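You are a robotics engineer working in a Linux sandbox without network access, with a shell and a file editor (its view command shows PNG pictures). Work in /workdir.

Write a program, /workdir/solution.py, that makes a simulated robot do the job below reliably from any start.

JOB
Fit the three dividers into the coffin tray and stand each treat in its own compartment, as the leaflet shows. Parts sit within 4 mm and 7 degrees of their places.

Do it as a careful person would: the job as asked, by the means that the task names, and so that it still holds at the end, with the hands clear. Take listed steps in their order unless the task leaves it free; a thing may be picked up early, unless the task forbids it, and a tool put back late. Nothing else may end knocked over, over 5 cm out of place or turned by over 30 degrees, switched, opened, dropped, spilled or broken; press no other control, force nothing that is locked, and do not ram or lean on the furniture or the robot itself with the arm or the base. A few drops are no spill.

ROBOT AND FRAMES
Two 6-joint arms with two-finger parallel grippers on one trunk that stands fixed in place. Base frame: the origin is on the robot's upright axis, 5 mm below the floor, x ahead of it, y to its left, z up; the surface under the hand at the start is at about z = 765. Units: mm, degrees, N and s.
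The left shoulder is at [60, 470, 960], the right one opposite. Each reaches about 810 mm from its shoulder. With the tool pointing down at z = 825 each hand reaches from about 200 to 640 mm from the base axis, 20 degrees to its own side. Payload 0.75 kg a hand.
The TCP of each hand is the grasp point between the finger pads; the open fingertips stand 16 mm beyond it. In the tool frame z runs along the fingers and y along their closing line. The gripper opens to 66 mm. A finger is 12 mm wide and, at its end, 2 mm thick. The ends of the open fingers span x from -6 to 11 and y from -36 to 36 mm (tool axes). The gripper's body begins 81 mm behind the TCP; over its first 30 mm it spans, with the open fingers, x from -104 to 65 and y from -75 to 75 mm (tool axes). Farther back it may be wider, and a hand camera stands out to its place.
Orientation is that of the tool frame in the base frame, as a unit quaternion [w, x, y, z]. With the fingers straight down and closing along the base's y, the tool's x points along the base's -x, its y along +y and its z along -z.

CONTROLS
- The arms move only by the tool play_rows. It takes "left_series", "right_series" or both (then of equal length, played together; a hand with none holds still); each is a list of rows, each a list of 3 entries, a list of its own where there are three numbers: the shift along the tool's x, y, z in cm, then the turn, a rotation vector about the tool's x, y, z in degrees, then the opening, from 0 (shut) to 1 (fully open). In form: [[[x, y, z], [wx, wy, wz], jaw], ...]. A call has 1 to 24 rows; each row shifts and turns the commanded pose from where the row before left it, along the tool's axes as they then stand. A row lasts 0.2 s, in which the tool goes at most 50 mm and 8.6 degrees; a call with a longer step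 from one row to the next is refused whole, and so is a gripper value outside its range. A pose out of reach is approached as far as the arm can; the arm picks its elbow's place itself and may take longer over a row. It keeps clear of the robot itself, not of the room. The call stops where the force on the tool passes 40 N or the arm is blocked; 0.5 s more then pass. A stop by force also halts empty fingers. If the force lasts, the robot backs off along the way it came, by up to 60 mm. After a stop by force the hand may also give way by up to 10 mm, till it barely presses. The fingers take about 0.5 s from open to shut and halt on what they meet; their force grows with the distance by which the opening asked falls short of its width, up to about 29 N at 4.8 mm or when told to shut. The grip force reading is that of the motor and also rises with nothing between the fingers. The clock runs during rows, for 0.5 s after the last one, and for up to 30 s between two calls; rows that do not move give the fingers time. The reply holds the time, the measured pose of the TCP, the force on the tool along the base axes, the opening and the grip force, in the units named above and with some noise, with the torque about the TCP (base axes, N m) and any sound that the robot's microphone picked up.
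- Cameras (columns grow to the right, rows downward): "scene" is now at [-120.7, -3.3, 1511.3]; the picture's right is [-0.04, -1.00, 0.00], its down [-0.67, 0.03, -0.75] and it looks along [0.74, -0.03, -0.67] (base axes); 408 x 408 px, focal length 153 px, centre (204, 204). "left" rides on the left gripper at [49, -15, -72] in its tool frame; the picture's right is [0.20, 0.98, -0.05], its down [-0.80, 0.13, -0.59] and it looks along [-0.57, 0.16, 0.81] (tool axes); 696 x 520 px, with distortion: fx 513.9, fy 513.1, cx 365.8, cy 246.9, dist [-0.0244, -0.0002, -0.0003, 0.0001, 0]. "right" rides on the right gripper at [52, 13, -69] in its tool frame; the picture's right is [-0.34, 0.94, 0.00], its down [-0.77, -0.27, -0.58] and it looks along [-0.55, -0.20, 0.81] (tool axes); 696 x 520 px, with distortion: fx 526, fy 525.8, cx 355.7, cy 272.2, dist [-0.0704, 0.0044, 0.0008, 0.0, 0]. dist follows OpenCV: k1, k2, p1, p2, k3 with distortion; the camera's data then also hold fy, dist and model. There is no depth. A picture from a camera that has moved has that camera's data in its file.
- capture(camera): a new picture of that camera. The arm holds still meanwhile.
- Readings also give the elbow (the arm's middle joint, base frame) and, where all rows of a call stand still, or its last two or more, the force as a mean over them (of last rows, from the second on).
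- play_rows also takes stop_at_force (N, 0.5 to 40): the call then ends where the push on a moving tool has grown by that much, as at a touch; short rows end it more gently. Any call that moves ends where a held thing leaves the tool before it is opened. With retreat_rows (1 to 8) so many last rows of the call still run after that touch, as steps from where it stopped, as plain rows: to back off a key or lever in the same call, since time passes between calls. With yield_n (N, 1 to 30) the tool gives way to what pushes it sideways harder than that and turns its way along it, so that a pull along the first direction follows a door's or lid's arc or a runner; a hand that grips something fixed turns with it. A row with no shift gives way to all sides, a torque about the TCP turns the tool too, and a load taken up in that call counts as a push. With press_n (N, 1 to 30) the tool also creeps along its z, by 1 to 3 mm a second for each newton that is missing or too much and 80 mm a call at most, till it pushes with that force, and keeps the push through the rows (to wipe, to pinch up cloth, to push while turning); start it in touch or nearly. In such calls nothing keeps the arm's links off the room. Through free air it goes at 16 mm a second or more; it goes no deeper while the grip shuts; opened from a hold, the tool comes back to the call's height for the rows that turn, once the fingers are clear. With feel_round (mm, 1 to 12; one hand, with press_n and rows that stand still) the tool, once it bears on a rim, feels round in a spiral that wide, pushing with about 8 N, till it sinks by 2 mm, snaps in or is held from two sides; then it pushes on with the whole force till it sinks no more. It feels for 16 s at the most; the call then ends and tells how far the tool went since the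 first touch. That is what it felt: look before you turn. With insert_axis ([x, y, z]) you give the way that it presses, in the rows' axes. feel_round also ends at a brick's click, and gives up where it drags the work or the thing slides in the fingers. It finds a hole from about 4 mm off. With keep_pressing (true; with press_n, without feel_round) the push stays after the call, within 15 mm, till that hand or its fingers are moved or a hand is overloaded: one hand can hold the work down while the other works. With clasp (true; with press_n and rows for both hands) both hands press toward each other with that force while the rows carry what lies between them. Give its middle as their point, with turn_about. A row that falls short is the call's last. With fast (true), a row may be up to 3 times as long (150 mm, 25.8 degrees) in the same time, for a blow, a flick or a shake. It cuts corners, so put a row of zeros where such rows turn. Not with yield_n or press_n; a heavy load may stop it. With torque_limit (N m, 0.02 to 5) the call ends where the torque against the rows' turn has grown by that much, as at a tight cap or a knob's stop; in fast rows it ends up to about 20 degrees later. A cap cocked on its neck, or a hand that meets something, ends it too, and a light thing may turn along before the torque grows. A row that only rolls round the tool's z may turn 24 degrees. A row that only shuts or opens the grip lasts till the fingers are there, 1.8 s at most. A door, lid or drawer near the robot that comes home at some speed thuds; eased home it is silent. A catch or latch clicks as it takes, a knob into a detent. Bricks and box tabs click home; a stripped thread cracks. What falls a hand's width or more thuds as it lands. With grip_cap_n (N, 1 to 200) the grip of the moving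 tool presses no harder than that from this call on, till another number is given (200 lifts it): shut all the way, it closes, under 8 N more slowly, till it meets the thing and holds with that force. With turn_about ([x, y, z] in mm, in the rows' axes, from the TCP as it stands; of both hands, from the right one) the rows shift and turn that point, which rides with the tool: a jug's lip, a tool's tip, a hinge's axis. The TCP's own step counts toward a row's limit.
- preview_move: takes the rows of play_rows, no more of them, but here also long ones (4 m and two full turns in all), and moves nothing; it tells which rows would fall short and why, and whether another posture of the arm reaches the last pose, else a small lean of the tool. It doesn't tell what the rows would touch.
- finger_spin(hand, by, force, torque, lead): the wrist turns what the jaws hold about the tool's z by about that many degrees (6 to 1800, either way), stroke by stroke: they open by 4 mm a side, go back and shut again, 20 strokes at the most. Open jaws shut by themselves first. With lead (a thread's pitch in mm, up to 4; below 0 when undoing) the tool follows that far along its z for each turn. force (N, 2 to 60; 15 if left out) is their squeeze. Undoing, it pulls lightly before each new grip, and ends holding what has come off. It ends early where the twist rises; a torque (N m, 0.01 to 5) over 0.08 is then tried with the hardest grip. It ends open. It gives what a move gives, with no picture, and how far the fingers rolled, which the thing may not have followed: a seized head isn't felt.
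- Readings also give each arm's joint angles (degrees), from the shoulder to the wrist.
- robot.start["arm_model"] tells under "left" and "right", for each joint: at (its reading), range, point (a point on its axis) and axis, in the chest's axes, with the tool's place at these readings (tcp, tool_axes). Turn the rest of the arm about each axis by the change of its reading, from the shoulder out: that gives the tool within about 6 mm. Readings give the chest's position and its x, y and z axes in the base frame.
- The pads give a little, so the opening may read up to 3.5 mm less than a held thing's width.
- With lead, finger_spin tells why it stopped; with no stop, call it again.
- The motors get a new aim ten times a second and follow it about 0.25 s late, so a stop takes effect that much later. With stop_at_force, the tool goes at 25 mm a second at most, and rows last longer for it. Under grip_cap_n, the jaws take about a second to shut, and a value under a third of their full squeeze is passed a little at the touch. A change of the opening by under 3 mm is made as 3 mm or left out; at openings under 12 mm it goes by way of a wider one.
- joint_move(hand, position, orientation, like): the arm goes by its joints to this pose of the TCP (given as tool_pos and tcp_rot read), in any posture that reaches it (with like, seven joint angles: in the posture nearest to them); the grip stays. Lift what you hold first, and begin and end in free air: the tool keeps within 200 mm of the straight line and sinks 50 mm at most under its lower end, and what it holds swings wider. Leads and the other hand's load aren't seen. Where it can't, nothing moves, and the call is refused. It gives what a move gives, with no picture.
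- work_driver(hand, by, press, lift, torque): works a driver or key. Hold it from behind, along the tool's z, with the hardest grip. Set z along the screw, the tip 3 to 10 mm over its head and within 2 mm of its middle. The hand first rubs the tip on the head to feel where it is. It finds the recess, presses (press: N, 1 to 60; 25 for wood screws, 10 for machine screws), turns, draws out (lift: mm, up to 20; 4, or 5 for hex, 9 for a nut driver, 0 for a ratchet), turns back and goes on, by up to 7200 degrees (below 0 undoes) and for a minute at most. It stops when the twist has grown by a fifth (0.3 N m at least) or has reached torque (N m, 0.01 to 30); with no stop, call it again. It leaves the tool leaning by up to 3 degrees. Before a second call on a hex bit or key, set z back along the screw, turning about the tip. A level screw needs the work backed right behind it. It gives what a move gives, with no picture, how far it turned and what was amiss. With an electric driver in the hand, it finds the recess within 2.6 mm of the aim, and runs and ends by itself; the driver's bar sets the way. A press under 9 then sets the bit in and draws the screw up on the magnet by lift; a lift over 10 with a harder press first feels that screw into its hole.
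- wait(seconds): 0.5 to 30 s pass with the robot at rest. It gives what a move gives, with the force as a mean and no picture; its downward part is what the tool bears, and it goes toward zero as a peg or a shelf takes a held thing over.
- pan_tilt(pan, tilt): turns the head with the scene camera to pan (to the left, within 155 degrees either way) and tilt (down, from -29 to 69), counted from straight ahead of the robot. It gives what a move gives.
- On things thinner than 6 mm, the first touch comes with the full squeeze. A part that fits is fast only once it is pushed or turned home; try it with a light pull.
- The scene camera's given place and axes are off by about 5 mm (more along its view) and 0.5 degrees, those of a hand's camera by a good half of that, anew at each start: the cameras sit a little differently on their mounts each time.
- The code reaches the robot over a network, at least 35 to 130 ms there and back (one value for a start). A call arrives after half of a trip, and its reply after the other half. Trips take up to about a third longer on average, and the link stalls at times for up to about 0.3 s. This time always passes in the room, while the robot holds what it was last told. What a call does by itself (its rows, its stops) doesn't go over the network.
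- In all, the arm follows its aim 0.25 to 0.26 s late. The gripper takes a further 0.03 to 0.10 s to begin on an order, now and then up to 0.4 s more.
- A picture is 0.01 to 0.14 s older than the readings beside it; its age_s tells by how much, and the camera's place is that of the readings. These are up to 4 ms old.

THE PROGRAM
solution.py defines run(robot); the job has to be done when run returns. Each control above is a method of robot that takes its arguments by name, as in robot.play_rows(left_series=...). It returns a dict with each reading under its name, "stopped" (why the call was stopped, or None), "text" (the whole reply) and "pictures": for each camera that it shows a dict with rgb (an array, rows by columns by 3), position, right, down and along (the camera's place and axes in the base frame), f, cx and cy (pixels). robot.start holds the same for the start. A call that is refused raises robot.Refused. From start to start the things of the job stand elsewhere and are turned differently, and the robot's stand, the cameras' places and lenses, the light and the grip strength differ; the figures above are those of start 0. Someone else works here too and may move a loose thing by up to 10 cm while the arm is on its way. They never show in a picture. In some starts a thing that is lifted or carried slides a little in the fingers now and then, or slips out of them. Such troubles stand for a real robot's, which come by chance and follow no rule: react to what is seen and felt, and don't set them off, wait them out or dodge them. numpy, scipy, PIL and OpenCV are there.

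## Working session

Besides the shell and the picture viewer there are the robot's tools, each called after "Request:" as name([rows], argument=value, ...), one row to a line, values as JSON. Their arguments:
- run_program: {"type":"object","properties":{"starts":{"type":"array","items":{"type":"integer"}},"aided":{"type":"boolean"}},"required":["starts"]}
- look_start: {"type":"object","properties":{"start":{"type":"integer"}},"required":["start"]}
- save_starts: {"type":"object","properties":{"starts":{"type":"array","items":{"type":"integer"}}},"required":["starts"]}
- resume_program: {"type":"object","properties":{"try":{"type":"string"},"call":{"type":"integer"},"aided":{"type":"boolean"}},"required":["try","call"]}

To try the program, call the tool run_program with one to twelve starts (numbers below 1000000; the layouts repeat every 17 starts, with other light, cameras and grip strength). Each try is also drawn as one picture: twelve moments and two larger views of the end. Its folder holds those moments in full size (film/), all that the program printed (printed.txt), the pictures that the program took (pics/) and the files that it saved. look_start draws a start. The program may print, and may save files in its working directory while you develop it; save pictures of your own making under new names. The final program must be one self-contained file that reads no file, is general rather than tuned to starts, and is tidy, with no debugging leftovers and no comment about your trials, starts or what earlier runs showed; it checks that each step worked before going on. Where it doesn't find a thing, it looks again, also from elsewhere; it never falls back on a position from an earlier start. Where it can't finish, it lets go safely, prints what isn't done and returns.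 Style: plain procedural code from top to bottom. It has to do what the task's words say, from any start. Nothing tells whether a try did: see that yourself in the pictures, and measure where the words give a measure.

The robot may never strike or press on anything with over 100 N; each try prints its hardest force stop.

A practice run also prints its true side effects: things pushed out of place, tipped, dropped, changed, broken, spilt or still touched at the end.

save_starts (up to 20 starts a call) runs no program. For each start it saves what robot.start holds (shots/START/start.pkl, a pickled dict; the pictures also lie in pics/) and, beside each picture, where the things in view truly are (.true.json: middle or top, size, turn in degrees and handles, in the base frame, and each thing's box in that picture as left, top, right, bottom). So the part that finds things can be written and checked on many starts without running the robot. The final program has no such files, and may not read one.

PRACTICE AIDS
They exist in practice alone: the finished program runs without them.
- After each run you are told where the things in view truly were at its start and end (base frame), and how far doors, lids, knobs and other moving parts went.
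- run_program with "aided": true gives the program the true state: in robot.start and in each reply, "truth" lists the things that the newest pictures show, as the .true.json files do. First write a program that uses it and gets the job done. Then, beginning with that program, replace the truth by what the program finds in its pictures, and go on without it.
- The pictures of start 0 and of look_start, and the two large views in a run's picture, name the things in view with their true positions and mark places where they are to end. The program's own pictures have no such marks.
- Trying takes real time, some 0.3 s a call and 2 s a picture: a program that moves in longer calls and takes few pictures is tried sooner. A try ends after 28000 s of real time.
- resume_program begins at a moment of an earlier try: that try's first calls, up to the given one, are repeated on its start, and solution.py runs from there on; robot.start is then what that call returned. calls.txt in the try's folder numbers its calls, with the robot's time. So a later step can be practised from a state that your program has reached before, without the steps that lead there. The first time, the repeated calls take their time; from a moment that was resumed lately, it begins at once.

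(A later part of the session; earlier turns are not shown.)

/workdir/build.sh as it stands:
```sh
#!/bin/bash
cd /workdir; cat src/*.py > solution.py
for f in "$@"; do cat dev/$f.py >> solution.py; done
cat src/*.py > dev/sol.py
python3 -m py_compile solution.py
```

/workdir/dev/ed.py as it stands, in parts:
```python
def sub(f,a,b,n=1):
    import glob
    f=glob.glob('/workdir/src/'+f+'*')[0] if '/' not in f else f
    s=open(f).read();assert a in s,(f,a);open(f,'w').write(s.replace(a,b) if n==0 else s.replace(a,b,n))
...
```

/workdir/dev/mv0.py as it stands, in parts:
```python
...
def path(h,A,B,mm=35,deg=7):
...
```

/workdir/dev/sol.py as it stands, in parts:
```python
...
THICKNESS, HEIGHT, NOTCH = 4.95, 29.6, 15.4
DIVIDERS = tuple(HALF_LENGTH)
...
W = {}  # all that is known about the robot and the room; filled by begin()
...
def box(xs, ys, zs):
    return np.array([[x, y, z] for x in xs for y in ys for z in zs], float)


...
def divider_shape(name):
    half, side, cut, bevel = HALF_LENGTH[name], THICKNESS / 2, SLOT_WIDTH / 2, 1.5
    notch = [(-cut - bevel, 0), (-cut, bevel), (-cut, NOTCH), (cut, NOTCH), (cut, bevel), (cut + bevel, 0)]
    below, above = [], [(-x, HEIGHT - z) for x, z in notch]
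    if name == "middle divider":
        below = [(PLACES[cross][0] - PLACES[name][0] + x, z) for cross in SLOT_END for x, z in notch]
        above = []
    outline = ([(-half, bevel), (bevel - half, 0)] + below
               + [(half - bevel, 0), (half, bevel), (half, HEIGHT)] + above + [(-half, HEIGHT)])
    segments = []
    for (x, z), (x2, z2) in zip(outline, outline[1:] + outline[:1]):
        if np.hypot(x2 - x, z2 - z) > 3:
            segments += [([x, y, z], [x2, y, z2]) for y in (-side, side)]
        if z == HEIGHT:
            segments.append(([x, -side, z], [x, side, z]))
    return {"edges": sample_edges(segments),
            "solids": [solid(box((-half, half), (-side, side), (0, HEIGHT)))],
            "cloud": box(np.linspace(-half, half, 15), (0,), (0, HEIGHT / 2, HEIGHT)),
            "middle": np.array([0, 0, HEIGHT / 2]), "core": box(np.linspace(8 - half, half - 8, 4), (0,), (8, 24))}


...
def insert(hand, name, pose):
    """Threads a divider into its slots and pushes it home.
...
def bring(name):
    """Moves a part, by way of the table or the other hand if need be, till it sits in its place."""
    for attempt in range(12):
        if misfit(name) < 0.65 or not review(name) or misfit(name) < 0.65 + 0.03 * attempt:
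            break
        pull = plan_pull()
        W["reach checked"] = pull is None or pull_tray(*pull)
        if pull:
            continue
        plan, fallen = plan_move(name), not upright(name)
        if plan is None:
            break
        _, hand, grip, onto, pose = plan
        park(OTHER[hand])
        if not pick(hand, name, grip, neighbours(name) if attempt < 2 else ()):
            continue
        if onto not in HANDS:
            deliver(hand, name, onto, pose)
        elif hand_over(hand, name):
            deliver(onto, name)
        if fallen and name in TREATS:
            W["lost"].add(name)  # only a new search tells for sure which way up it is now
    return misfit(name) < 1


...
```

```bash
cd /workdir && cat src/50_map.py src/55_hunt.py src/60_motion.py
```

```text
# ---------------------------------------------------------------- the rough map

MAP_STEP = 4.0
MAP = np.stack(np.meshgrid(np.arange(150, 850, MAP_STEP), np.arange(-720, 720, MAP_STEP), indexing="ij"), -1)


def tints(rgb, blur):
    """For each pixel, the logarithms of red against green, of blue against green and of light."""
    image = cv2.GaussianBlur(np.log(np.asarray(rgb, "f4") + 12), (0, 0), blur)
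    return np.dstack([image[..., ::2] - image[..., 1:2], image.mean(2)])


def top_view(picture):
    """Maps of the warmth and the light of the table top, from a picture of the scene camera."""
    points = np.dstack([MAP, np.full(MAP.shape[:2], table_z() + 15)])
    uv = project(picture, apply(inv(given_camera(picture)), points)).astype("f4")
    top = cv2.remap(tints(picture["rgb"], 0.5), uv, None, cv2.INTER_LINEAR, borderMode=cv2.BORDER_REPLICATE)
    return top[..., 0] - top[..., 1], top[..., 2]


def patches(image, half_length, half_width, centre):
    """The three places round the centre where an oblong of this size stands out best on all sides."""
    score = np.full(image.shape, -np.inf)
    steps = np.arange(-48, 49) * MAP_STEP
    for turn in np.arange(0, 180, 10) * DEG:
        u, v, _ = apply(frame(rz=turn), box(steps, steps, (0,))).T.reshape(3, len(steps), -1)
        ends, flanks = np.abs(u) - half_length, np.abs(v) - half_width
        areas = [(ends < 0) & (flanks < 0)]
        areas += [(np.abs(ends - 30) < 15) & (flanks < 10) & (side * u > 0) for side in (-1, 1)]
        areas += [(np.abs(flanks - 30) < 15) & (ends < 10) & (side * v > 0) for side in (-1, 1)]
        inside, *sides = [cv2.filter2D(image, -1, area / area.sum()) for area in areas]
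        score = np.maximum(score, inside - (np.max(sides, 0) + np.mean(sides, 0)) / 2)
    reach = np.min([norm(MAP - W["shoulder"][hand][:2], axis=2) for hand in HANDS], 0)
    score -= np.maximum(norm((MAP - centre) / [120, 330], axis=2) - 1, 0) / 5
    score[(reach > 720) | (MAP[..., 0] < 250)] = -np.inf
    found = []
    for _ in range(3):
        found.append(MAP.reshape(-1, 2)[score.argmax()])
        score[norm(MAP - found[-1], axis=2) < 150] = -np.inf
    return found


def room_behind_edge(warmth):
    """A map of how far each place lies behind the table's near edge, where cloth meets floor."""
    near = np.abs(MAP[..., 1] - where("tray")[1, 3]) < 300
    edges = []
    for turn in np.arange(-30, 31, 1.5) * DEG:
        inward = np.array([np.cos(turn), np.sin(turn)])
        depth = MAP[near] @ inward
        for edge in (cloud("tray")[:, :2] @ inward).min() - np.arange(40, 260, MAP_STEP):
            floor, cloth = (warmth[near][np.abs(depth - edge - offset) < 12] for offset in (-12, 12))
            edges.append(((floor.sum() - len(floor) * cloth.sum() / (len(cloth) + 1)), edge, turn))
    _, edge, turn = max(edges)
    return MAP @ [np.cos(turn), np.sin(turn)] - edge


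def read_map(picture):
    """Where the holder and the slab seem to be, and maps of whiteness and of the table's extent."""
    warmth, light = top_view(picture)
    places = np.c_[MAP.reshape(-1, 2), np.full(warmth.size, table_z() + 3)]
    tray = gaps(places, placed(SHAPES["tray"]["solids"], where("tray"), scale())).reshape(warmth.shape)
    behind = room_behind_edge(warmth)
    rest = (tray > 18) & (behind > 0)
    wood, white = (np.clip(image - np.median(image[rest & (tray < 70)]), 0, most) * rest
                   for image, most in ((warmth, 0.6), (light, 0.9)))
    centre = where("tray")[:2, 3]
    return patches(wood, 55, 50, centre), patches(white, 95, 62, centre), white, behind


def note_bare_cloth(picture, leeway):
    """Keeps how far the cloth reaches round each place, up to holder, slab and the table's edge."""
    holders, slabs, white, behind = read_map(picture)
    W["stores"] = [next((hint for hint in hints if norm(hint - last) < leeway), last)
                   for hints, last in zip((holders, slabs), W["stores"])]
    from_holder, from_slab = (norm(MAP - store, axis=2) for store in W["stores"])
    on_slab = (cv2.medianBlur(white, 5) > 0.7 * np.percentile(white[from_slab < 60], 70)) & (from_slab < 150)
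    bare = ~on_slab & (from_holder > 75) & (behind > 10)
    W["bare"] = cv2.distanceTransform(bare.astype("u1"), cv2.DIST_L2, 5) * MAP_STEP


def bare_room(points):
    rows, columns = np.rint((points[:, :2] - MAP[0, 0]) / MAP_STEP).astype(int).T
    return W["bare"][rows.clip(0, MAP.shape[0] - 1), columns.clip(0, MAP.shape[1] - 1)]


# ---------------------------------------------------------------- searching the hands' pictures

def view_tints(view):
    """A view's tints, without the cast that the most common colour, that of the cloth, shows."""
    if "tints" not in view:
        image = tints(view["rgb"], 1.5)
        samples = image[::4, ::4, :2].reshape(-1, 2)
        cast = np.median(samples, 0)
        for _ in range(15):
            cast = np.average(samples, 0, np.exp(-((samples - cast) ** 2).sum(1) / 0.01) + 1e-12)
        view["tints"] = image - np.r_[cast, 0].astype("f4")
    return view["tints"]


def colour_match(view, name):
    """From 0 to 1, how well each pixel has the thing's colour."""
    beyond = view_tints(view) - view_tints(view).clip(*np.array(COLOURS.get(name, WOOD), "f4"))
    return np.exp(-(beyond ** 2) @ np.array([100, 50, 6], "f4"))


def vacant(name, pose):
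    """Whether a thing at this pose would be clear of the others, and hug nothing but the tray's floor."""
    core = apply(pose, SHAPES[name]["core"] * scale())
    rooms = [gaps(core, [planes]) for planes in thing_solids({name, *W["lost"]})]
    return all(room.min() > 0 for room in rooms) and all(np.median(room) > 6 for room in rooms[1:])


def candidates(view, name, poses, spots, count):
    """Of these poses at these spots, the ones at which the view best shows the thing."""
    to_camera, colour = inv(camera(view["hand"])), colour_match(view, name)
    core = SHAPES[name]["core"] * scale()
    shifts = (spots @ to_camera[:3, :3].T).astype("f4")
    scored = []
    for pose in poses:
        at = to_camera @ pose
        row, column, shown = pixel_index(view, project(view, apply(at, core).astype("f4") + shifts[:, None]))
        likeness = np.where(shown, colour[row, column], 0.4).mean(1)
        keep = np.flatnonzero(likeness > max(0.45, 0.7 * likeness.max()))
        if len(keep) == 0:
            continue
        at = to_camera @ frame(*spots[keep].mean(0)) @ pose
        points, directions, _ = visible_edges(name, inv(at)[:3, 3] / scale())
        normal = linearise(view, at, points * scale(), directions)[1]
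        points = apply(to_camera @ pose, points * scale()).astype("f4")
        for stride in (1 + len(points) // 50, 1):
            uv = project(view, points[::stride] + shifts[keep, None])
            score = edge_support(view, 1 if name == "tray" else 2, uv, normal[::stride]).mean(1) + 0.4 * likeness[keep]
            order = np.argsort(-score)[:60]
            keep, score = keep[order], score[order]
        scored += [(merit, spot, pose) for merit, spot in zip(score, spots[keep])]
    found = []
    for _, spot, pose in sorted(scored, key=lambda entry: -entry[0])[:400]:
        pose = frame(*spot) @ pose
        if len(found) < count and all(apart(pose, other) > 9 for other in found) and vacant(name, pose):
            found.append(pose)
    return found


def end_vote(view, name):
    """From -1 to 1, whether the end of a treat that faces the camera has the tint that it should."""
    at, centre = inv(camera(view["hand"])) @ where(name), SHAPES[name]["middle"]
    eye = inv(at)[:3, 3] - centre
    facing = eye[2] / norm(eye)
    points = apply(at, disc(3, 1, (1.95 * centre[2] * (facing > 0),)) * scale())
    row, column, shown = pixel_index(view, project(view, points))
    if not shown.all() or hidden(points, np.zeros(3), screens_for(view, name)).any():
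        return 0
    tint = np.percentile(np.abs(view_tints(view)[row, column, 0]), 30)
    return facing * np.clip(4 - 4 * tint / TOP_TINT[name], -1, 1)


def revisit(view):
    note_joints(view["hand"], forward(view["hand"], view["q"]))


def evidence(views, name):
    """Fits a thing in all these views. Gives the share of its edges that they show, and their end votes.

    Ends and notches count most, for they tell the dividers apart.
    """
    shown, sought, ends = 0, 30, 0
    for view in views:
        revisit(view)
        fit = fit_thing(view, name)
        if fit is None:
            continue
        weight, z = np.ones(len(fit["good"])), fit["points"][:, 2]
        if name in DIVIDERS:
            weight = np.where(z > HEIGHT - 1, 0.6, 3 * (z > (12 if name in SLOT_END else 1)))
        shown, sought = shown + weight @ fit["good"], sought + weight.sum()
        if name in TOP_TINT:
            ends += end_vote(view, name) / len(views)
    return shown / sought, ends


def standing_guesses(name, radius):
    """Poses and shifts of them at which a standing thing is tried, and how far off the best may be."""
    turns = [frame(rz=turn * DEG) for turn in range(0, 180 if name in SLOT_END else 360, 3)]
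    if name == "tray":
        return turns, disc(radius, 5, (-15, 0, 15)), doubt(12, 0, 0, 4)
    if name in DIVIDERS:
        return turns, disc(radius, 3, (5,)), doubt(6, 3, 0.3, 3)
    return [frame(*spot) for spot in disc(radius + 20, 30, (6,))], disc(22, 2.5, (0,)), doubt(5, 3, 0.3, 0)


def fallen_guesses(name, radius):
    """The same for a part that lies or leans anyhow."""
    centred = frame(*-SHAPES[name]["middle"] * scale())
    if name in DIVIDERS:
        rolls = (0, 55, 90, 125) + (() if name in SLOT_END else (-55, -90, -125))
        poses = [frame(rz=turn * DEG) @ frame(rx=roll * DEG) @ centred for turn in range(0, 360, 3) for roll in rolls]
        return poses, disc(radius, 3, (5, 17, 29)), doubt(8, 8, 8, 5)
    lies = [(0, 180)] + list(product(range(0, 360, 15), (100, 135) if name == "pumpkin" else (90,)))
    poses = [frame(*spot, rz=turn * DEG) @ frame(ry=tip * DEG) @ centred
             for spot in disc(radius + 20, 30, (21,)) for turn, tip in lies]
    return poses, disc(22, 2.5, (0,)), doubt(5, 5, 10, 0)


def hunt(views, name, centre, radius):
    """Searches one hand's latest views for a thing near the centre. True if it was found."""
    hand, before = views[0]["hand"], snapshot()
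    origin, results = frame(*centre[:2], table_z()), [(0, before)]
    rounds = (standing_guesses, 5, 0.62, 0), (fallen_guesses, 9, 0.78 if name in DIVIDERS else 0.67, 0.05)
    for guesses, count, enough, handicap in rounds:
        poses, spots, spread = guesses(name, radius)
        for first, view in enumerate(views):
            restore(before)
            W["q"][hand] = view["q"]
            for pose in candidates(view, name, [origin @ pose for pose in poses], spots, count):
                restore(before)
                pose[2, 3] = table_z() if name == "tray" else pose[2, 3]
                put(name, "table", pose, spread)
                share, ends = evidence(views[first:] + views[:first], name)
                if share > enough and vacant(name, where(name)):
                    results.append((share - handicap + min(0.15 * ends, 0.3 * ends), snapshot()))
        merit, best = max(results, key=lambda result: result[0])
        if merit > 0.85 or name not in before["on"] or name == "tray":
            break
    restore(best)
    if best is not before and name in W["votes"]:
        W["votes"][name] *= 0
        for view in views:
            revisit(view)
            if track([view], name):
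                read_turn(view, name)
    note_joints(hand, forward(hand, before["q"][hand]))
    if best is not before:
        W["lost"].discard(name)
        if name in PARTS and over_tray(middle(name)[None]):
            put(name, "tray", where(name), doubt(1.5, 1.5, 2, 2 * (name in DIVIDERS)))
    return best is not before


# ---------------------------------------------------------------- moving

STIFFNESS = np.array([80, 80, 80, 40, 40, 10]) * 1000.0  # N mm per radian
HAND_LOAD = (0, 0, -2.85), (11, 0, -84)  # the weight that the motors don't allow for, and its place
SAG = np.array([0, 0.22, 0, 0, 0, 0]) * DEG  # how far each joint usually rests past its aim
PLAY = np.array([0.3, 0.76, 0.37, 0.08, 0.08, 0.2]) * DEG  # how far friction keeps it short of that


def yielding(hand, q, force, point):
    """How far the joints give way to a force, in base axes, at a point of the tool."""
    work = np.array([apply(forward(hand, q + step), point) @ force for step in 1e-5 * np.eye(7, 6)])
    return (work[:6] - work[6]) / 1e-5 / STIFFNESS


def resting_aim(hand):
    """The command under which the arm stands where it is."""
    q = W["q"][hand]
    return forward(hand, q - yielding(hand, q, *HAND_LOAD))


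def read_pose(reply, hand):
    w, x, y, z = reply[hand + "_tcp_rot"]
    pose = frame(*reply[hand + "_tool_pos"])
    pose[:3, :3] = Rotation.from_quat([x, y, z, w]).as_matrix()
    return pose


def begin(robot):
    start = robot.start
    W.clear()
    W.update({"robot": robot, "random": np.random.default_rng(0), "on": {}, "base": {},
              "votes": {"ghost": np.zeros(180), "middle divider": np.zeros(2)},
              "mishaps": {hand: [] for hand in HANDS}, "stores": [], "tray homes": [], "reach checked": False,
              "searching": True, "lost": set(), "hand shapes": {}, "x": np.zeros(2 + 6 * len(BLOCKS))})
    W["x"][:2] = 760, 1
    W["skyline"] = np.arange(-800.0, 801, 10), np.zeros(161)
    W["P"] = np.diag(np.r_[10, 0.06, np.zeros(6 * len(BLOCKS))] ** 2)
    for key in ("shoulder", "q", "aim", "gap", "jaw", "bracket", "lens", "sag", "play"):
        W[key] = {}
    for hand in HANDS:
        model = start["arm_model"][hand]
        point = np.array(model["point"])
        upper = point[3] - point[1]
        crook = np.arccos(upper[2] / norm(upper)) * np.sign(upper[:2] @ (point[5] - point[1])[:2])
        crook -= model["at"][1] * DEG
        W["links"] = (norm(upper) * np.sin(crook), norm(upper) * np.cos(crook),
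                      norm(point[5] - point[3]), norm(model["tcp"] - point[5]))
        W["shoulder"][hand] = start["chest position"] + point[1]
    for hand in HANDS:
        W["q"][hand] = inverse(hand, read_pose(start, hand))
        W["aim"][hand] = resting_aim(hand)
        W["gap"][hand] = W["jaw"][hand] = FULL_GAP
        W["lens"][hand] = start["pictures"][hand]
        W["bracket"][hand] = inv(read_pose(start, hand)) @ given_camera(start["pictures"][hand])
        W["sag"][hand], W["play"][hand] = SAG, PLAY
        loosen((hand, "joints"), np.array([0.8, 0.6, 0.8, 2.2, 1.8, 3]) * DEG)
        loosen((hand, "mount"), doubt(2, 3.5, 0.3, 0.3))
        loosen((hand, "flex"), FLEX)


def play(hand, aims, **options):
    """Plays one row for each of these commanded poses. False if the call was cut short."""
    for first in range(0, len(aims), 24):
        rows = []
        for aim in aims[first:first + 24]:
            step = unframe(inv(W["aim"][hand]) @ aim)
            step *= min(1, 49 / (norm(step[:3]) + 1e-9), 8.5 * DEG / (norm(step[3:]) + 1e-9))
            step = step.round(7)
            rows.append([(step[:3] / 10).tolist(), (step[3:] / DEG).tolist(), float(W["jaw"][hand] / FULL_GAP)])
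            W["aim"][hand] = W["aim"][hand] @ frame(*step)
        reply = W["robot"].play_rows(**{hand + "_series": rows}, **options)
        for each in HANDS:
            W["gap"][each] = reply[each + "_opening"]
        note_joints(hand, read_pose(reply, hand))
        if reply["stopped"] or "out of reach" in reply["text"]:
            W["aim"][hand] = resting_aim(hand)
            return False
    return True


def set_jaw(hand, gap, rows=2, **options):
    W["jaw"][hand] = min(gap, FULL_GAP)
    return play(hand, [W["aim"][hand]] * rows, **options)


def waypoints(hand, start, goal, pace, eased=False):
    """Poses from start to goal, at most pace mm apart. Wide turns are made by the wrist's joints."""
    step, wrist = unframe(inv(start) @ goal), frame(z=-W["links"][3])
    first, last = inverse(hand, start), inverse(hand, goal)
    wide = norm(step[3:]) > 12 * DEG or norm(goal[:2, 3] - start[:2, 3]) > 60
    way = max(norm(step[:3]), 300 * norm(step[3:]), 160 * wide * np.abs(last - first).max())
    shares = np.linspace(0, 1, int(way / pace * (1.5 if eased else 1)) + 2)[1:]
    poses = []
    for share in shares ** 2 * (3 - 2 * shares) if eased else shares:
        pose = start @ frame(*step * share)
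        if wide:
            q = first + share * (last - first)
            centre = ((1 - share) * start @ wrist + share * goal @ wrist)[:3, 3]
            arm = inverse(hand, frame(*centre) @ inv(wrist))
            q[:3] += (arm - q)[:3] * np.clip((135 * DEG - arm[2]) / (20 * DEG), 0, 1)
            height, pose = pose[2, 3], forward(hand, q)
            pose[2, 3] = height
        poses.append(pose)
    return poses


def learn_lag(hand, before):
    """Refines each joint's sag and friction by how it trails its aim after a short, free move.

    As far as a shift of the whole hand explains the sag, it is put down to the noted command, which drifts.
    """
    q, play_width, aim = W["q"][hand], W["play"][hand], W["aim"][hand]
    lag = inverse(hand, aim) + W["sag"][hand] - inverse(hand, resting_aim(hand))
    way = np.sign(q - before) * (np.abs(q - before) > 0.12 * DEG)
    surprise = np.clip(lag - np.where(way, way * play_width, lag.clip(-play_width, play_width)), -DEG, DEG)
    sag = W["sag"][hand] - 0.2 * surprise
    per_mm = np.array([inverse(hand, frame(*step) @ aim) - inverse(hand, aim) for step in np.eye(3)]).T
    drift = 0.25 * np.linalg.lstsq(per_mm, sag - SAG, rcond=1e-2)[0]
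    W["aim"][hand] = frame(*drift) @ aim
    W["sag"][hand] = np.clip(sag - per_mm @ drift, -0.7 * DEG, 0.7 * DEG)
    W["play"][hand] = np.clip(play_width + 0.03 * way * surprise, 0.03 * DEG, DEG)


def follow(hand, poses, push=(0, 0, 0), point=PAD):
    """Leads the true tool through the poses, aiming each joint past its sag and friction.

    With push, that point of the tool builds up this force on the way.
    """
    unflex = inv(frame(*W["x"][AT[hand, "flex"]]))
    joints = np.array([inverse(hand, pose @ unflex) for pose in poses]) - W["x"][AT[hand, "joints"]]
    steps = np.diff(np.vstack([W["q"][hand], joints]), axis=0)
    ways = np.clip(steps * min(len(poses), 6) / (0.12 * DEG), -1, 1) ** 3
    aims = []
    for row, (q, way) in enumerate(zip(joints, ways), 1):
        aim = q + way * W["play"][hand] - W["sag"][hand] - yielding(hand, q, *HAND_LOAD)
        aim += yielding(hand, q, np.array(push) * min(1, 1.5 * row / len(poses)), point)
        aim[1:3] = min(aim[1], 71 * DEG), max(aim[2], 19 * DEG)
        aims.append(forward(hand, aim))
    return play(hand, aims + aims[-1:])


def glide(hand, poses):
    """A move that ends in free air. A wide miss there shows that the noted command is off."""
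    if not follow(hand, poses):
        return False
    if apart(where(hand), poses[-1]) < 12 or joint_room(hand, poses[-1]) < -2:
        return True
    W["aim"][hand] = where(hand) @ inv(poses[-1]) @ W["aim"][hand]
    return move(hand, poses[-1])


def move(hand, goal, pace=8.0):
    """A short, straight move through free air."""
    before = W["q"][hand]
    done = follow(hand, waypoints(hand, where(hand), goal, pace))
    if done:
        learn_lag(hand, before)
    return done


def press(hand, goal, push, point=PAD, rows=5):
    """A slow move in touch, which ends pushing with the given force."""
    poses = waypoints(hand, where(hand), goal, min(2.5, apart(where(hand), goal) / rows + 0.01))
    return follow(hand, poses, push, point)


def apart(a, b):
    """How far two poses differ, with a degree counted as 1 mm."""
    step = unframe(inv(a) @ b)
    return max(norm(step[:3]), norm(step[3:]) / DEG)


def settle(hand, goal, within=1.0, tries=4, pace=6.0):
    """Moves to the goal and corrects until the tool is about there. False if a call was cut short."""
    beyond = np.zeros(3)
    for attempt in range(tries):
        if not move(hand, frame(*beyond) @ goal, pace):
            return False
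        if apart(where(hand), goal) < within * (1 + 0.15 * attempt):
            break
        beyond += 0.25 * (goal - where(hand))[:3, 3].clip(-5, 5)
    return True
```

```bash
cd /workdir && cat src/65_travel.py src/70_plan.py
```

```text
# ---------------------------------------------------------------- keeping clear

TRUNK = solid(box((-300, 160), (-700, 700), (0, 865)))


def surroundings(hand=None, but=()):
    """Solids and surface points of table, trunk and things; for a hand, the other hand as well."""
    but = tuple(but) + ((held_by(hand),) if hand else ())
    solids = thing_solids(but) + [np.array([[0, 0, 1, -table_z()]]), TRUNK]
    points = [cloud(name) for name in W["on"] if name not in but] + [np.zeros((1, 3))]
    if hand:
        other = OTHER[hand]
        parts, skin = hand_shape(other, W["gap"][other])
        for up, back in ((0, 0), (-40, 0), (0, 45)) if held_by(other) else ((0, 0),):
            pose = frame(z=up) @ where(other) @ frame(z=-back)
            solids += [planes - [0, 0, 0, 35] for planes in placed(parts, pose)]
            points.append(apply(pose, skin[::2]))
    return solids, np.vstack(points)


def clearance(hand, pose, gap, around):
    """The room round the hand, less an allowance for tilt that grows with the way from the fingertips."""
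    solids, skin = hand_shape(hand, gap)
    near = apply(inv(pose), around[1])
    room = np.r_[gaps(apply(pose, skin), around[0]), gaps(near, solids)]
    return (room - 0.08 * np.clip(norm(np.vstack([skin, near]), axis=1) - 40, 0, 100)).min()


def overreach(hand, pose):
    """How far the hand stands out behind the things of the job, where the leaflet and the like are."""
    x, y, z = apply(pose, hand_shape(hand, FULL_GAP)[1]).T
    return max(0, (x - np.interp(y, *W["skyline"]) - 0.2 * (z - table_z())).max())


def note_skyline():
    """Keeps, for each y, the x up to which the room above the table is known to be free."""
    points = np.vstack([cloud(name) for name in W["on"]])
    y, x = W["skyline"]
    behind = points[:, 0] - 0.6 * np.maximum(np.abs(y[:, None] - points[:, 1]) - 20, 0)
    W["skyline"] = y, np.maximum(x, behind.max(1).clip(where("tray")[0, 3]) + 15)


def bearing(hand, point):
    out = point[:2] - W["shoulder"][hand][:2]
    return np.arctan2(out[1], out[0])


def raised(hand, pose, level):
    """The pose lifted to that level, and drawn toward the shoulder if it is then out of reach."""
    pose = frame(z=max(0, level - pose[2, 3])) @ pose
    for _ in range(30):
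        if inverse(hand, pose)[2] > LIMITS[0, 2]:
            break
        way = bearing(hand, pose[:3, 3])
        pose = frame(-2 * np.cos(way), -2 * np.sin(way)) @ pose
    return pose


def travel(hand, goal):
    """Goes up, across and down to the goal, only as high as hand and load need to pass."""
    start, load, around = where(hand), held_by(hand), surroundings(hand)
    carried = apply(inv(start), cloud(load)) if load else np.zeros((1, 3))

    def free(pose):
        return min(clearance(hand, pose, W["jaw"][hand] or W["gap"][hand], around),
                   gaps(apply(pose, carried), around[0]).min()) > 15

    lowest = min(start[2, 3], goal[2, 3])
    if W["searching"] and norm(goal[:2, 3] - start[:2, 3]) > 15:
        lowest = max(lowest, table_z() + 115)
    for level in np.arange(lowest, max(lowest, table_z() + 150) + 11, 10):
        up, over = raised(hand, start, level), raised(hand, goal, level)
        if all(free(pose) for pose in [up] + waypoints(hand, up, over, 15)):
            break
    else:
        if apart(where(OTHER[hand]), parking(OTHER[hand])) > 40 and not held_by(OTHER[hand]):
            return park(OTHER[hand]) and travel(hand, goal)
    legs = [(a, b) for a, b in ((start, up), (up, over), (over, goal)) if apart(a, b) > 0.5]
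    poses = [pose for a, b in legs for pose in waypoints(hand, a, b, 24 if load else 36, eased=True)]
    return glide(hand, poses or [goal])


def parking(hand):
    return tool_pose(W["shoulder"][hand] + [210, 0, 40], 0, 0)


def park(hand):
    """Takes the hand straight up and then home; the other one goes first if it bars the way."""
    for each in (hand, OTHER[hand], hand):
        start, goal = where(each), parking(each)
        up = raised(each, start, table_z() + 125)
        way = waypoints(each, start, up, 30, eased=True) + waypoints(each, up, goal, 40, eased=True)
        if (apart(start, goal) < 40 or glide(each, way)) and each == hand:
            return True
    return False


# ---------------------------------------------------------------- choosing views

def viewpoint(hand, point, distance, azimuth, lean):
    """The tool pose from which the camera sees the point just past the fingertips."""
    eye = W["bracket"][hand][:3, 3]
    sight = np.array([9, 0, 16]) - eye
    pose = tool_pose((0, 0, 0), azimuth, lean)
    pose[:3, 3] = point - pose[:3, :3] @ (eye + distance * sight / norm(sight))
    return pose


def best_view(hand, points, but=(), azimuth=None, lean=10 * DEG):
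    """The safe pose that shows the points best, near the wished azimuth and lean."""
    centre = (points.min(0) + points.max(0)) / 2
    around = surroundings(hand)
    screens = thing_solids(but) + hand_solids(OTHER[hand])
    natural = bearing(hand, centre)
    size = np.array(W["lens"][hand]["rgb"].shape[1::-1])
    best = None, np.inf
    for turn, tip, distance in product(np.arange(-120, 121, 15) * DEG, np.arange(-20, 41, 10) * DEG,
                                       (140, 175, 215, 260, 320, 400)):
        cost = distance / 120 + 0.4 * turn ** 2 + 2 * (tip - lean) ** 2
        if azimuth is not None:
            cost += 3 * wrap(natural + turn - azimuth) ** 2
        pose = viewpoint(hand, centre, distance, natural + turn, tip)
        if cost > best[1] or joint_room(hand, pose) < 6:
            continue
        if W["searching"] and pose[2, 3] < table_z() + 110:
            continue
        eye = pose @ W["bracket"][hand]
        framed = (np.abs(project(W["lens"][hand], apply(inv(eye), points)) - size / 2) < size / 2 - 25).all(1)
        fingers = placed(hand_shape(hand, FULL_GAP)[0][:2], pose)
        cost += (12 if W["searching"] else 6) * np.mean(~framed | hidden(points, eye[:3, 3], screens + fingers, -1))
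        beyond = overreach(hand, pose)
        cost += (beyond / 15) ** 2
        if cost < best[1] and beyond < 45 and clearance(hand, pose, FULL_GAP, around) > 25:
            best = pose, cost
    return best[0]


def go_to_view(hand, points, names, **wishes):
    pose = best_view(hand, points, names, **wishes)
    if pose is not None:
        travel(hand, pose)
    set_jaw(hand, FULL_GAP)


def go_and_look(hand, points, *names, **wishes):
    """Takes the open hand to a good view of the points, if there is one, and looks."""
    go_to_view(hand, points, names, **wishes)
    return look([hand], *names)


# ---------------------------------------------------------------- choosing grips

def seat(name):
    """A part's place in the tray's frame."""
    x, y, turn = PLACES[name]
    return frame(x * scale(), y * scale(), FLOOR * scale(), rz=turn)


def like_turns(name):
    """The turns, in degrees, after which a part looks the same."""
    if name in ("ghost", "middle divider"):
        return (0,)
    return (0, 180) if name in DIVIDERS else tuple(range(0, 360, 15))


def edgewise(grip):
    """Whether a tool at that pose in a divider's frame takes it by its edges, not by its faces."""
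    return abs(grip[2, 1]) > 0.7


def width(name, grip=np.eye(4)):
    return GRIP_WIDTH.get(name, HEIGHT if edgewise(grip) else THICKNESS) * scale()


def present_grip(hand):
    return inv(where(held_by(hand))) @ where(hand)


def grips(name):
    """Ways to hold a part so that it can be stood down: turn about it and lean in degrees, and mm off its middle."""
    if name in TREATS:
        return list(product(range(0, 360, 15), range(-10, 41, 5) if upright(name) else range(-65, 56, 5), (0,)))
    reach = HALF_LENGTH[name] * scale() - 20
    return list(product((0, 180), range(-35, 41, 5), [u for u in range(-64, 65, 8) if 10 < abs(u) < reach]))


def grip_pose(name, grip):
    """The tool in the part's frame."""
    turn, lean, off = grip
    pad = (0, off, GRIP_HEIGHT[name] * scale()) if name in TREATS else (off, 0, HEIGHT * scale() - 10)
    return tool_pose(pad, turn * DEG, lean * DEG) @ frame(*-PAD)


def pose_cost(hand, pose, gap, around, wanted=7):
    """What speaks against working at a pose: tight joints or room, reaching far back, a mishap there."""
    room = joint_room(hand, pose)
    if room < 0 or joint_room(hand, frame(z=40) @ pose) < -5:
        return np.inf
    free = clearance(hand, pose, gap, around)
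    if free < 0:
        return np.inf
    lacks = (20 - room) / 10, (8 - room) / 4, 2.3 * (1 - free / wanted), overreach(hand, pose) / 25
    return (sum(max(0, lack) ** 2 for lack in lacks)
            + sum(2 * np.exp(-(apart(pose, other) / 30) ** 2) for other in W["mishaps"][hand]))


def grip_costs(name, pose, keys, taking):
    """The cost of each (hand, grip) that can take the part, or let go of it, at this pose."""
    around = surroundings(but=[name])
    costs = {}
    for hand, grip in keys:
        tool = pose @ grip_pose(name, grip)
        cost = pose_cost(hand, tool, width(name) + 7, around, 14 if taking else 6)
        if cost < np.inf:
            costs[hand, grip] = cost + 1.5 * (np.pi - tilt(tool)) ** 2 + (grip[2] / 70) ** 2
    return costs


def seat_costs(name):
    """For each (hand, grip), the least cost of putting the part in, and the part's turn for it."""
    costs = {}
    for (hand, grip), cost in grip_costs(name, where("tray") @ seat(name), product(HANDS, grips(name)), False).items():
        for turn in like_turns(name):
            key = hand, ((grip[0] - turn) % 360, grip[1], -grip[2] if turn else grip[2])
            costs[key] = min(costs.get(key, (np.inf, 0)), (cost, turn))
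    return costs


def cheapest(costs, count):
    ranked = sorted(costs, key=costs.get)
    return [key for hand in HANDS for key in [k for k in ranked if k[0] == hand][:count]]


def resting_places(name):
    """Poses on the bare table, between the arms, where a part can stand to be gripped anew."""
    solids = thing_solids([name])
    spots = box(np.arange(230, 520, 10), np.arange(-200, 201, 20), (table_z(),))
    stretch = np.max([norm(spots[:, :2] - W["shoulder"][hand][:2], axis=1) for hand in HANDS], 0)
    half = HALF_LENGTH.get(name, 0) * scale()
    places = []
    for turn in np.arange(0, 360, 15) * DEG:
        points = (spots[:, None] + apply(frame(rz=turn), box(np.linspace(-half, half, 5), (0,), (15,)))).reshape(-1, 3)
        free = gaps(points, solids) - (25 if name in TREATS else 0)
        room = np.minimum(free, bare_room(points) - 10).reshape(-1, 5).min(1)
        cost = np.where(room > 10, (np.maximum(45 - room, 0) / 20) ** 2, np.inf)
        best = np.argmin(cost + (np.maximum(stretch - 540, 0) / 70) ** 2)
        places.append((frame(*spots[best], rz=turn), cost[best]))
    return [place for place in places if place[1] < np.inf]


def relays(name, here, there, attitude=np.eye(4)):
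    """Moves that put the part on the table by a grip of the first kind, for one of the second to take it."""
    plans = []
    for spot, cost in resting_places(name) if here and there else ():
        down = grip_costs(name, spot @ attitude, cheapest(here, 30), False)
        up = grip_costs(name, spot @ attitude, cheapest(there, 30), True)
        if down and up:
            hand, grip = key = min(down, key=lambda k: here[k] + down[k])
            cost += 3.5 + here[key] + down[key] + min(up[k] + there[k] for k in up)
            plans.append((cost, hand, grip_pose(name, grip), "table", inv(where("table")) @ spot @ attitude))
    return plans


def turnings(name):
    """Moves that lay a fallen treat down in the open, so that a slanted grip can then turn it further."""
    keys = product(HANDS, product((0, 180), range(-220, 221, 10), (-7, 0, 7)))
    here = {key: cost + abs(key[1][2]) / 2 for key, cost in grip_costs(name, where(name), keys, True).items()}
    plans = []
    for tip in {88, max(88, round(tilt(where(name)) / DEG))}:
        slanted = dict.fromkeys(product(HANDS, ((0, tip - 43, 0), (180, 43 - tip, 0))), tip - 78)
        lying = frame(z=width(name) / 2, ry=tip * DEG) @ frame(*-SHAPES[name]["middle"] * scale())
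        plans += relays(name, here, slanted, lying)
    return plans


def crowding_costs(hand, name, held):
    """The cost of each grip of the other hand, beside a hand that is at this pose in the divider's frame."""
    solids, skin = placed(hand_shape(hand, 46)[0], held), hand_shape(OTHER[hand], 30)[1]
    return {grip: (max(0, 55 - gaps(apply(grip_pose(name, grip), skin), solids).min()) / 12) ** 2
            for grip in grips(name) if grip[1] % 10 == 0}


def passings(name):
    """Moves that take a fallen divider by its edges, to pass it to the other hand."""
    around, plans = surroundings(but=[name]), []
    spots = [u * scale() for u in (-62, -48, -32, 32, 48, 62) if abs(u) < HALF_LENGTH[name] - 6]
    for hand, along, roll, turn, lean in product(HANDS, spots, (-90, 90), (0, 180), range(-10, 31, 10)):
        grip = (frame(along, 0, HEIGHT * scale() / 2, rx=roll * DEG)
                @ tool_pose((0, 0, 5), turn * DEG, lean * DEG) @ frame(-PAD[0], 0, -16))
        cost = pose_cost(hand, where(name) @ grip, width(name, grip), around, 10) + (lean / 30) ** 2
        if cost < np.inf:
            plans.append((4 + cost + min(crowding_costs(hand, name, grip).values()), hand, grip, OTHER[hand], None))
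    return plans


def plan_move(name):
    """The best next move of a part: cost, hand, grip, what it goes onto and its pose there."""
    here = grip_costs(name, where(name), product(HANDS, grips(name)), True)
    there = seat_costs(name)
    plans = [(here[key] + cost, key[0], grip_pose(name, key[1]), "tray", seat(name) @ frame(rz=turn * DEG))
             for key, (cost, turn) in there.items() if key in here]
    if all(plan[0] > 4 for plan in plans):
        plans += relays(name, here, {key: cost for key, (cost, _) in there.items()})
    if not upright(name):
        plans += turnings(name) if name in TREATS else passings(name)
    return min(plans, key=lambda plan: plan[0], default=None)


def plan_meeting(hand, name):
    """Where in the air to hold a divider out to the other hand, and that hand's grip."""
    other, around, seats = OTHER[hand], surroundings(but=[name]), seat_costs(name)
    costs = {(other, grip): cost + min(seats.get((other, grip), (6,))[0], 6)
             for grip, cost in crowding_costs(hand, name, present_grip(hand)).items()}
    plans = []
    for x, y, end, turn, roll in product((300, 360), (-60, 0, 60), (0, 180), (-30, 0, 30), (-55, -40, 40, 55)):
        pose = frame(x, y, table_z() + 140, rz=(end + turn) * DEG) @ frame(rx=roll * DEG)
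        giving = pose_cost(hand, tool_for(hand, pose), FULL_GAP, around, 30) + (turn / 30) ** 2
        for key in cheapest(costs, 25) if giving < np.inf else ():
            grip = grip_pose(name, key[1])
            plans.append((giving + costs[key] + pose_cost(other, pose @ grip, FULL_GAP, around, 30), pose, grip))
    best = min(plans, key=lambda plan: plan[0], default=(np.inf,))
    return best[1:] if best[0] < np.inf else None


def tool_for(hand, goal):
    """The tool pose that brings the hand's load to the goal."""
    return goal @ present_grip(hand)


def workable(hand, goal):
    """Whether the load, as it really sits in the fingers, can be brought to the goal."""
    pose = tool_for(hand, goal)
    around = surroundings(but=[held_by(hand)])
    return joint_room(hand, pose) > -1.5 and clearance(hand, pose, W["gap"][hand], around) > -0.5


def other_destination(hand, name, seats):
    """The best of these seats for the load as it is held, or else a place to rest it."""
    options = [(0, "tray", pose) for pose in seats]
    options += [(20 + cost, "table", inv(where("table")) @ pose) for pose, cost in resting_places(name)]
    around = surroundings(but=[name])
    costs = [cost + pose_cost(hand, tool_for(hand, where(onto) @ pose), width(name) + 5, around)
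             for cost, onto, pose in options]
    return options[np.argmin(costs)][1:] if min(costs, default=np.inf) < np.inf else (None, None)


def wall_grips():
    """Poses of the tool, in the tray's frame, that pinch a wall."""
    poses = []
    for a, b in zip(TRAY_OUTLINE, np.roll(TRAY_OUTLINE, -1, 0)):
        wall = frame(*a * scale(), rz=np.arctan2(*(b - a)[::-1]))
        for share, turn, lean in product((0.25, 0.4, 0.7), (0, np.pi), np.arange(0, 41, 10) * DEG):
            point = np.array([share * norm(b - a), WALL / 2, RIM - 9]) * scale()
            poses.append(wall @ tool_pose(point, turn, lean) @ frame(*-PAD))
    return poses


def filling_cost(tray):
    """How hard the farthest places, as far as they are empty, would be to fill with the tray there."""
    state, cost = snapshot(), 0
    put("tray", "table", tray, np.zeros(6))
    for name in PARTS:
        if name in ("ghost", "cupcake", "pumpkin") and W["on"][name] != "tray":
            cost += min([(30, 0), *seat_costs(name).values()])[0]
        put(name, "tray", tray @ seat(name), np.zeros(6))
    restore(state)
    return cost


def way_home():
    """The shift that would take the tray back to where it was found."""
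    return min(((home - middle("tray")) * [1, 1, 0] for home in W["tray homes"]), key=norm)


def plan_pull():
    """The hand, grip and shift to slide the tray, if it has strayed or its far places are too hard to reach."""
    tray, rim, strayed = where("tray"), cloud("tray"), norm(way_home()) > PULL + 6
    if W["reach checked"] and not strayed:
        return None
    costs = [(np.inf if strayed else filling_cost(tray), np.zeros(3))]
    if costs[0][0] < 7:
        return None
    others = thing_solids([name for name in THINGS if "tray" in (name, W["on"][name])])
    for home, way in product(W["tray homes"], np.arange(120, 241, 20) * DEG):
        shift = (home - middle("tray")) * [1, 1, 0] + PULL * np.array([np.cos(way), np.sin(way), 0])
        on_cloth = np.sum(bare_room(rim + shift) < 8) <= np.sum(bare_room(rim) < 8)
        if on_cloth and gaps(np.vstack([rim + shift / 2, rim + shift]), others).min() > 15:
            costs.append((filling_cost(frame(*shift) @ tray) + (norm(shift) / 30) ** 2, shift))
    shift = min(costs, key=lambda entry: entry[0])[1]
    around, plans = surroundings(), []
    for hand, grip in product(HANDS, wall_grips() if shift.any() else ()):
        lever = np.cross((tray @ grip - tray)[:3, 3], shift)[2] / norm(shift)
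        if joint_room(hand, frame(*shift) @ tray @ grip) > 2:
            plans.append((pose_cost(hand, tray @ grip, 30, around) + (lever / 50) ** 2, hand, grip, shift))
    best = min(plans, key=lambda plan: plan[0], default=(np.inf,))
    return best[1:] if best[0] < np.inf else None
```

```bash
cd /workdir && cat dev/hooks.py dev/trace.py dev/mkresume.py dev/ed.py
```

```text
# ================= dev hooks
import pickle, time, copy, traceback
np.set_printoptions(precision=1, suppress=True, linewidth=200)
TN={'tray':'coffin tray','long divider':'long cross divider','short divider':'short cross divider','middle divider':'middle divider','ghost':'meringue ghost','marshmallow':'lime marshmallow','cupcake':'mini cupcake','brownie':'cobweb brownie','pumpkin':'pumpkin cake'}
LOG=[];TRUTH={}
def truepose(t): return frame(*t['centre'][:2],t['foot_top_z'][0],rz=t['yaw']*DEG)
def snap():
    return copy.deepcopy({k:v for k,v in W.items() if k not in('robot','lens','hand shapes','bare','map','views')})
class Spy:
    def __init__(s,r):
        s.r=r;s.start=r.start;s.Refused=r.Refused;s.n=0
        for x in r.start.get('truth',[]): TRUTH[x['name']]=x
    def __getattr__(s,k):
        def f(**a):
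            s.n+=1
            assert s.n<1200,'too long'
            w=snap() if k=='capture' else None
            r=getattr(s.r,k)(**a)
            for x in r.get('truth',[]) or []: TRUTH[x['name']]=x
            rr=dict(r);rr['pictures']={c:{q:v for q,v in p.items() if q!='rgb'} for c,p in (r.get('pictures') or {}).items()}
            rr['stack']=[f.name for f in traceback.extract_stack()][::-1];rr['aim']=copy.deepcopy(W['aim'])
            LOG.append((s.n,k,a,rr,w))
            if r.get('stopped') or 'out of reach' in r.get('text',''): s.stops=s.__dict__.get('stops',0)+1;s.stops<6 and print('#%d STOP'%s.n,str(r.get('stopped'))[17:70],[x[x.find('(')+7:][:70] for x in r['text'].split('\n') if 'out of reach' in x])
            return r
        return f
def say(*a): print('#%d'%W['robot'].n,*a)
def wrapped(main):
    def go(robot):
        t=time.process_time();spy=Spy(robot)
        try: main(spy)
        except Exception: print(traceback.format_exc())
        pickle.dump((dict(spy.start),LOG,snap(),W.get('bare')),open('log.pkl','wb'))
        print('cpu',round(time.process_time()-t),'calls',spy.n)
    return go
def from_truth(names):
    t=TRUTH['coffin tray']
    for n in names:
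        if n=='tray': put('tray','table',frame(z=table_z()-t['foot_top_z'][0])@truepose(t),doubt(10,0,0,4))
        else: put(n,'table',where('tray')@inv(truepose(t))@truepose(TRUTH[TN[n]]),doubt(4,1.5,.3,0 if n in TREATS else 2))
def verdict():
    W['robot'].capture(camera='scene')
    t=TRUTH['coffin tray'];s=t['size'][0]/269;o=[];good=True
    for n in THINGS[1:]:
        x=TRUTH[TN[n]];r=inv(truepose(t))@truepose(x);p=PLACES[n]
        e=r[:3,3]-np.array([p[0],p[1],FLOOR])*s
        a=min(abs(wrap(heading(r)-p[2]-k*DEG)) for k in like_turns(n))/DEG if len(like_turns(n))<3 else 0
        o.append('%s %.1f/%d/%d'%(n[:3],norm(e),a,x['tilt']));good&=bool(norm(e)<4 and a<7 and x['tilt']<7)
    print('VERDICT','OK' if good else 'FAIL',' '.join(o))
def tracer(fn,fmt):
    f=globals()[fn]
    def g(*a,**k):
        n=W['robot'].n;r=f(*a,**k);s=fmt(r,*a)
        if s: print('%d-%d %s'%(n,W['robot'].n,s))
        return r
    globals()[fn]=g
NOTE=[]
def note(s): NOTE.append('#%d %s'%(W['robot'].n,s))
tracer('survey',lambda r:'survey %s'%r)
tracer('plan_pull',lambda r:r and 'pull %s %s'%(r[0][0],r[2][:2]))
tracer('plan_move',lambda r,n:'NOPLAN '+n if r is None else (note if upright(n) else str)('%s %.1f %s u%d lean%d %s'%(n[:3],r[0],r[1][0],r[2][0,3],180-tilt(r[2])/DEG,r[3])))
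tracer('pick',lambda r,h,n,*a:note('pick gap %s'%W['gap'][h]) if r else 'PICK FAILED '+n[:3])
tracer('insert',lambda r,h,n,*a:None if r else 'INSERT FAILED '+n[:3])
tracer('lower',lambda r,h,n,*a:None if r else 'LOWER FAILED '+n[:3])
tracer('corners',lambda r,h,n,g:note('%s %s %s %s @%d'%(n[:3],r[0,:1],r[1],r[2],g[2,3]-seat(n)[2,3])))
tracer('release',lambda r,h,n,o,p:note('%s misfit %.2f'%(n[:3],misfit(n))) if misfit(n)<.65 or (o=='table' and n not in W['lost']) else '%s>%s %.2f'%(n[:3],o,misfit(n)))
tracer('hunt',lambda r,v,n,*a:W['tray homes'] and (r or n in W['lost'] and norm(middle(n)[:2]-a[0][:2])<1) and 'hunt %s %s'%(n[:3],r and round(tilt(where(n))/DEG)))
tracer('other_destination',lambda r,h,n,s:'other dest %s'%r[0])
tracer('still_held',lambda r,h:None if r else 'GONE')
tracer('put_away',lambda r,h,n:'PUT AWAY')
tracer('inspect',lambda r:r and 'inspect %s'%r)
tracer('hand_over',lambda r,h,n:'hand_over %s'%r)
real_run=run
def dev_run(robot):
    try: real_run(robot)
    finally: open('notes.txt','w').write('\n'.join(NOTE)+'\n')
    if TRUTH: verdict()
run=wrapped(dev_run)
# mkresume.py run call 'code' : writes dev/resume.py, which restores the state before capture `call` and runs code
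import sys;sys.path.insert(0,'/workdir/dev')
from tools import *
import base64,zlib
run,n=sys.argv[1],int(sys.argv[2]);start,L,w,T=load(run)
l=next(l for l in L if l[0]>=n and l[1]=='capture');print('resume at call',l[0])
start=dict(start,pictures={c:dict(p,rgb=np.zeros_like(p['rgb'])) for c,p in start['pictures'].items()})
blob=base64.b64encode(zlib.compress(pickle.dumps((start,l[4],W['bare']))))
open('/workdir/dev/resume.py','w').write('''
import base64,zlib
def resumed(robot):
    start,w,bare=pickle.loads(zlib.decompress(base64.b64decode(%r)))
    robot.start=start;begin(robot);W.update(w);W['bare']=bare;W['searching']=False
    for h in HANDS: W['sag'][h]=SAG
    try: exec(%r,globals())
    finally: open('notes.txt','w').write('\\n'.join(NOTE)+'\\n')
    if TRUTH: verdict()
run=wrapped(resumed)
'''%(blob,sys.argv[3]))
def sub(f,a,b,n=1):
    import glob
    f=glob.glob('/workdir/src/'+f+'*')[0] if '/' not in f else f
    s=open(f).read();assert a in s,(f,a);open(f,'w').write(s.replace(a,b) if n==0 else s.replace(a,b,n))
def func(f,name,new):
    import glob,re
    f=glob.glob('/workdir/src/'+f+'*')[0];s=open(f).read();a=s.index('\ndef '+name+'(')+1;b=s.find('\n\n\n',a)
    b=len(s.rstrip('\n')) if b<0 else b
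    open(f,'w').write(s[:a]+new.strip('\n')+s[b:] if new else s[:a-3]+s[b:])
```

```bash
cd /workdir && cp -r src bak/src_025 && cat > /tmp/e.py <<'EOF'
import sys;sys.path.insert(0,'/workdir/dev')
from ed import *
sub('20','"middle": np.array([0, 0, HEIGHT / 2]), "core": box(np.linspace(8 - half, half - 8, 4), (0,), (8, 24))}',
 '"middle": np.array([0, 0, HEIGHT / 2]), "core": box(np.linspace(16 - half, half - 16, 4), (0,), (8, 24))}')
sub('55','''    rounds = (standing_guesses, 5, 0.62, 0), (fallen_guesses, 9, 0.78 if name in DIVIDERS else 0.67, 0.05)
''','''    rounds = ((standing_guesses, 5, 0.7 if name in DIVIDERS and name in before["on"] else 0.62, 0),
              (fallen_guesses, 9, 0.78 if name in DIVIDERS else 0.67, 0.05))
''')
sub('80','''        if plan is None:
            break
''','''        if plan is None:
            W["lost"].add(name)
            break
''')
EOF
python3 /tmp/e.py && ./build.sh hooks trace && cat dev/t_surv.py && cat dev/rehunt.py && ls runs | tr '\n' ' '
```

```text
# replays the surveys of real runs with their pictures; prints best true and best false score per hunt
import sys;sys.path.insert(0,'/workdir/dev')
from tools import *
R=[];oe=sol.evidence
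def ev(v,n):
    m=oe(v,n);R.append((m[0],m[1],middle(n),vacant(n,where(n))));return m
sol.evidence=ev
for run in sys.argv[1:]:
    start,L,w,T=load(run);C=[l for l in L if l[1]=='capture' and l[2]['camera']!='scene' and l[4]['searching'] and l[0]<60 and 'tray' in l[4]['on']][1:];out=[]
    for i in range(0,len(C)-2,3):
        ls=C[i:i+3];W.update(ls[0][4]);h=ls[0][2]['camera'];views=[]
        if any(l[2]['camera']!=h for l in ls): break
        for l in ls:
            p=picture(run,l);W['robot'].capture=lambda camera:{'pictures':{h:p}};views+=look([h])[0]
        group=DIVIDERS if 'middle divider' not in W['on'] else TREATS;c=np.mean([T[TN[n]]['centre'] for n in group],0)
        for n in [n for n in SEARCH_ORDER if n in group and n not in W['on']]:
            R.clear();ok=hunt(views,n,c,125);t=np.array(T[TN[n]]['centre'])
            g=max([r[:2] for r in R if norm((r[2]-t)[:2])<15 and r[3]],default=(0,0));b=max([r[0] for r in R if norm((r[2]-t)[:2])>=15 and r[3]],default=0)
            out.append('%s%s %d/%d%s'%(n[:3],'' if ok and norm((middle(n)-t)[:2])<15 else '!!',100*g[0],100*b,'(%.1f)'%g[1] if n in TOP_TINT else ''))
    print(run[-2:],' '.join(out),flush=True)
# rehunt.py run lastcall nviews name : redo a hunt offline and draw the best results
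import sys;sys.path.insert(0,'/workdir/dev')
from t_fall import *
run,n,k=sys.argv[1],int(sys.argv[2]),int(sys.argv[3]);name=[x for x in THINGS if x.startswith(sys.argv[4])][0]
start,L,w,T=load(run);ls=[l for l in L if l[1]=='capture' and l[0]<=n][-k:];W.update(ls[0][4]);h=ls[0][2]['camera'];views=[]
for l in L:
    if l[0]<=n:
        for x in l[3].get('truth',[]): T[x['name']]=x
for l in ls:
    p=picture(run,l);W['robot'].capture=lambda camera:{'pictures':{h:p}};views+=look([h])[0]
if 'tray' in W['lost'] and name!='tray': hunt(views,'tray',middle('tray'),125);R.clear()
c=middle(sys.argv[5] if sys.argv[5:] else name);print('lost',W['lost'],c,T.get(TN[name],{}).get('centre'));ok=hunt(views,name,c,125)
for r in sorted(R,key=lambda r:-r[0])[:12]: print('%.2f %d'%r[:2],r[2],'%.2f'%r[4],np.arctan2(*r[3][1::-1,2])//DEG)
ims=[]
for v in views:
    revisit(v);f=fit_thing(v,name);ims.append(draw(v,f['uv'],f['good']) if f else v['rgb'][...,::-1].copy())
tile(ims,3,.6)
002_start1 003_start0 004_start0 004_start1 004_start14 004_start3 004_start6 005_start0 006_start1 007_start0 007_start1 007_start2 007_start3 007_start4 007_start5 007_start6 007_start7 007_start8 008_start21 008_start26 008_start27 008_start28 008_start29 008_start30 008_start31 008_start32 008_start33 009_start0 010_start0 010_start1 011_start1 011_start10 011_start2 012_start34 012_start35 012_start36 012_start37 012_start38 012_start39 013_start40 013_start41 013_start42 013_start43 013_start44 013_start45 013_start46 013_start47 013_start48 013_start49 013_start50 014_start44 014_start46 014_start47 014_start48 014_start49 015_start51 015_start52 015_start53 015_start54 015_start55 015_start56 015_start57 015_start58 015_start59 015_start60 015_start61 015_start62 016_start51 016_start52 016_start54 016_start56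 016_start58 016_start60 017_start63 017_start64 017_start65 017_start66 017_start67 017_start68 018_start64 019_start64 020_start64 021_start52 022_start52 023_start58 024_start54 
```

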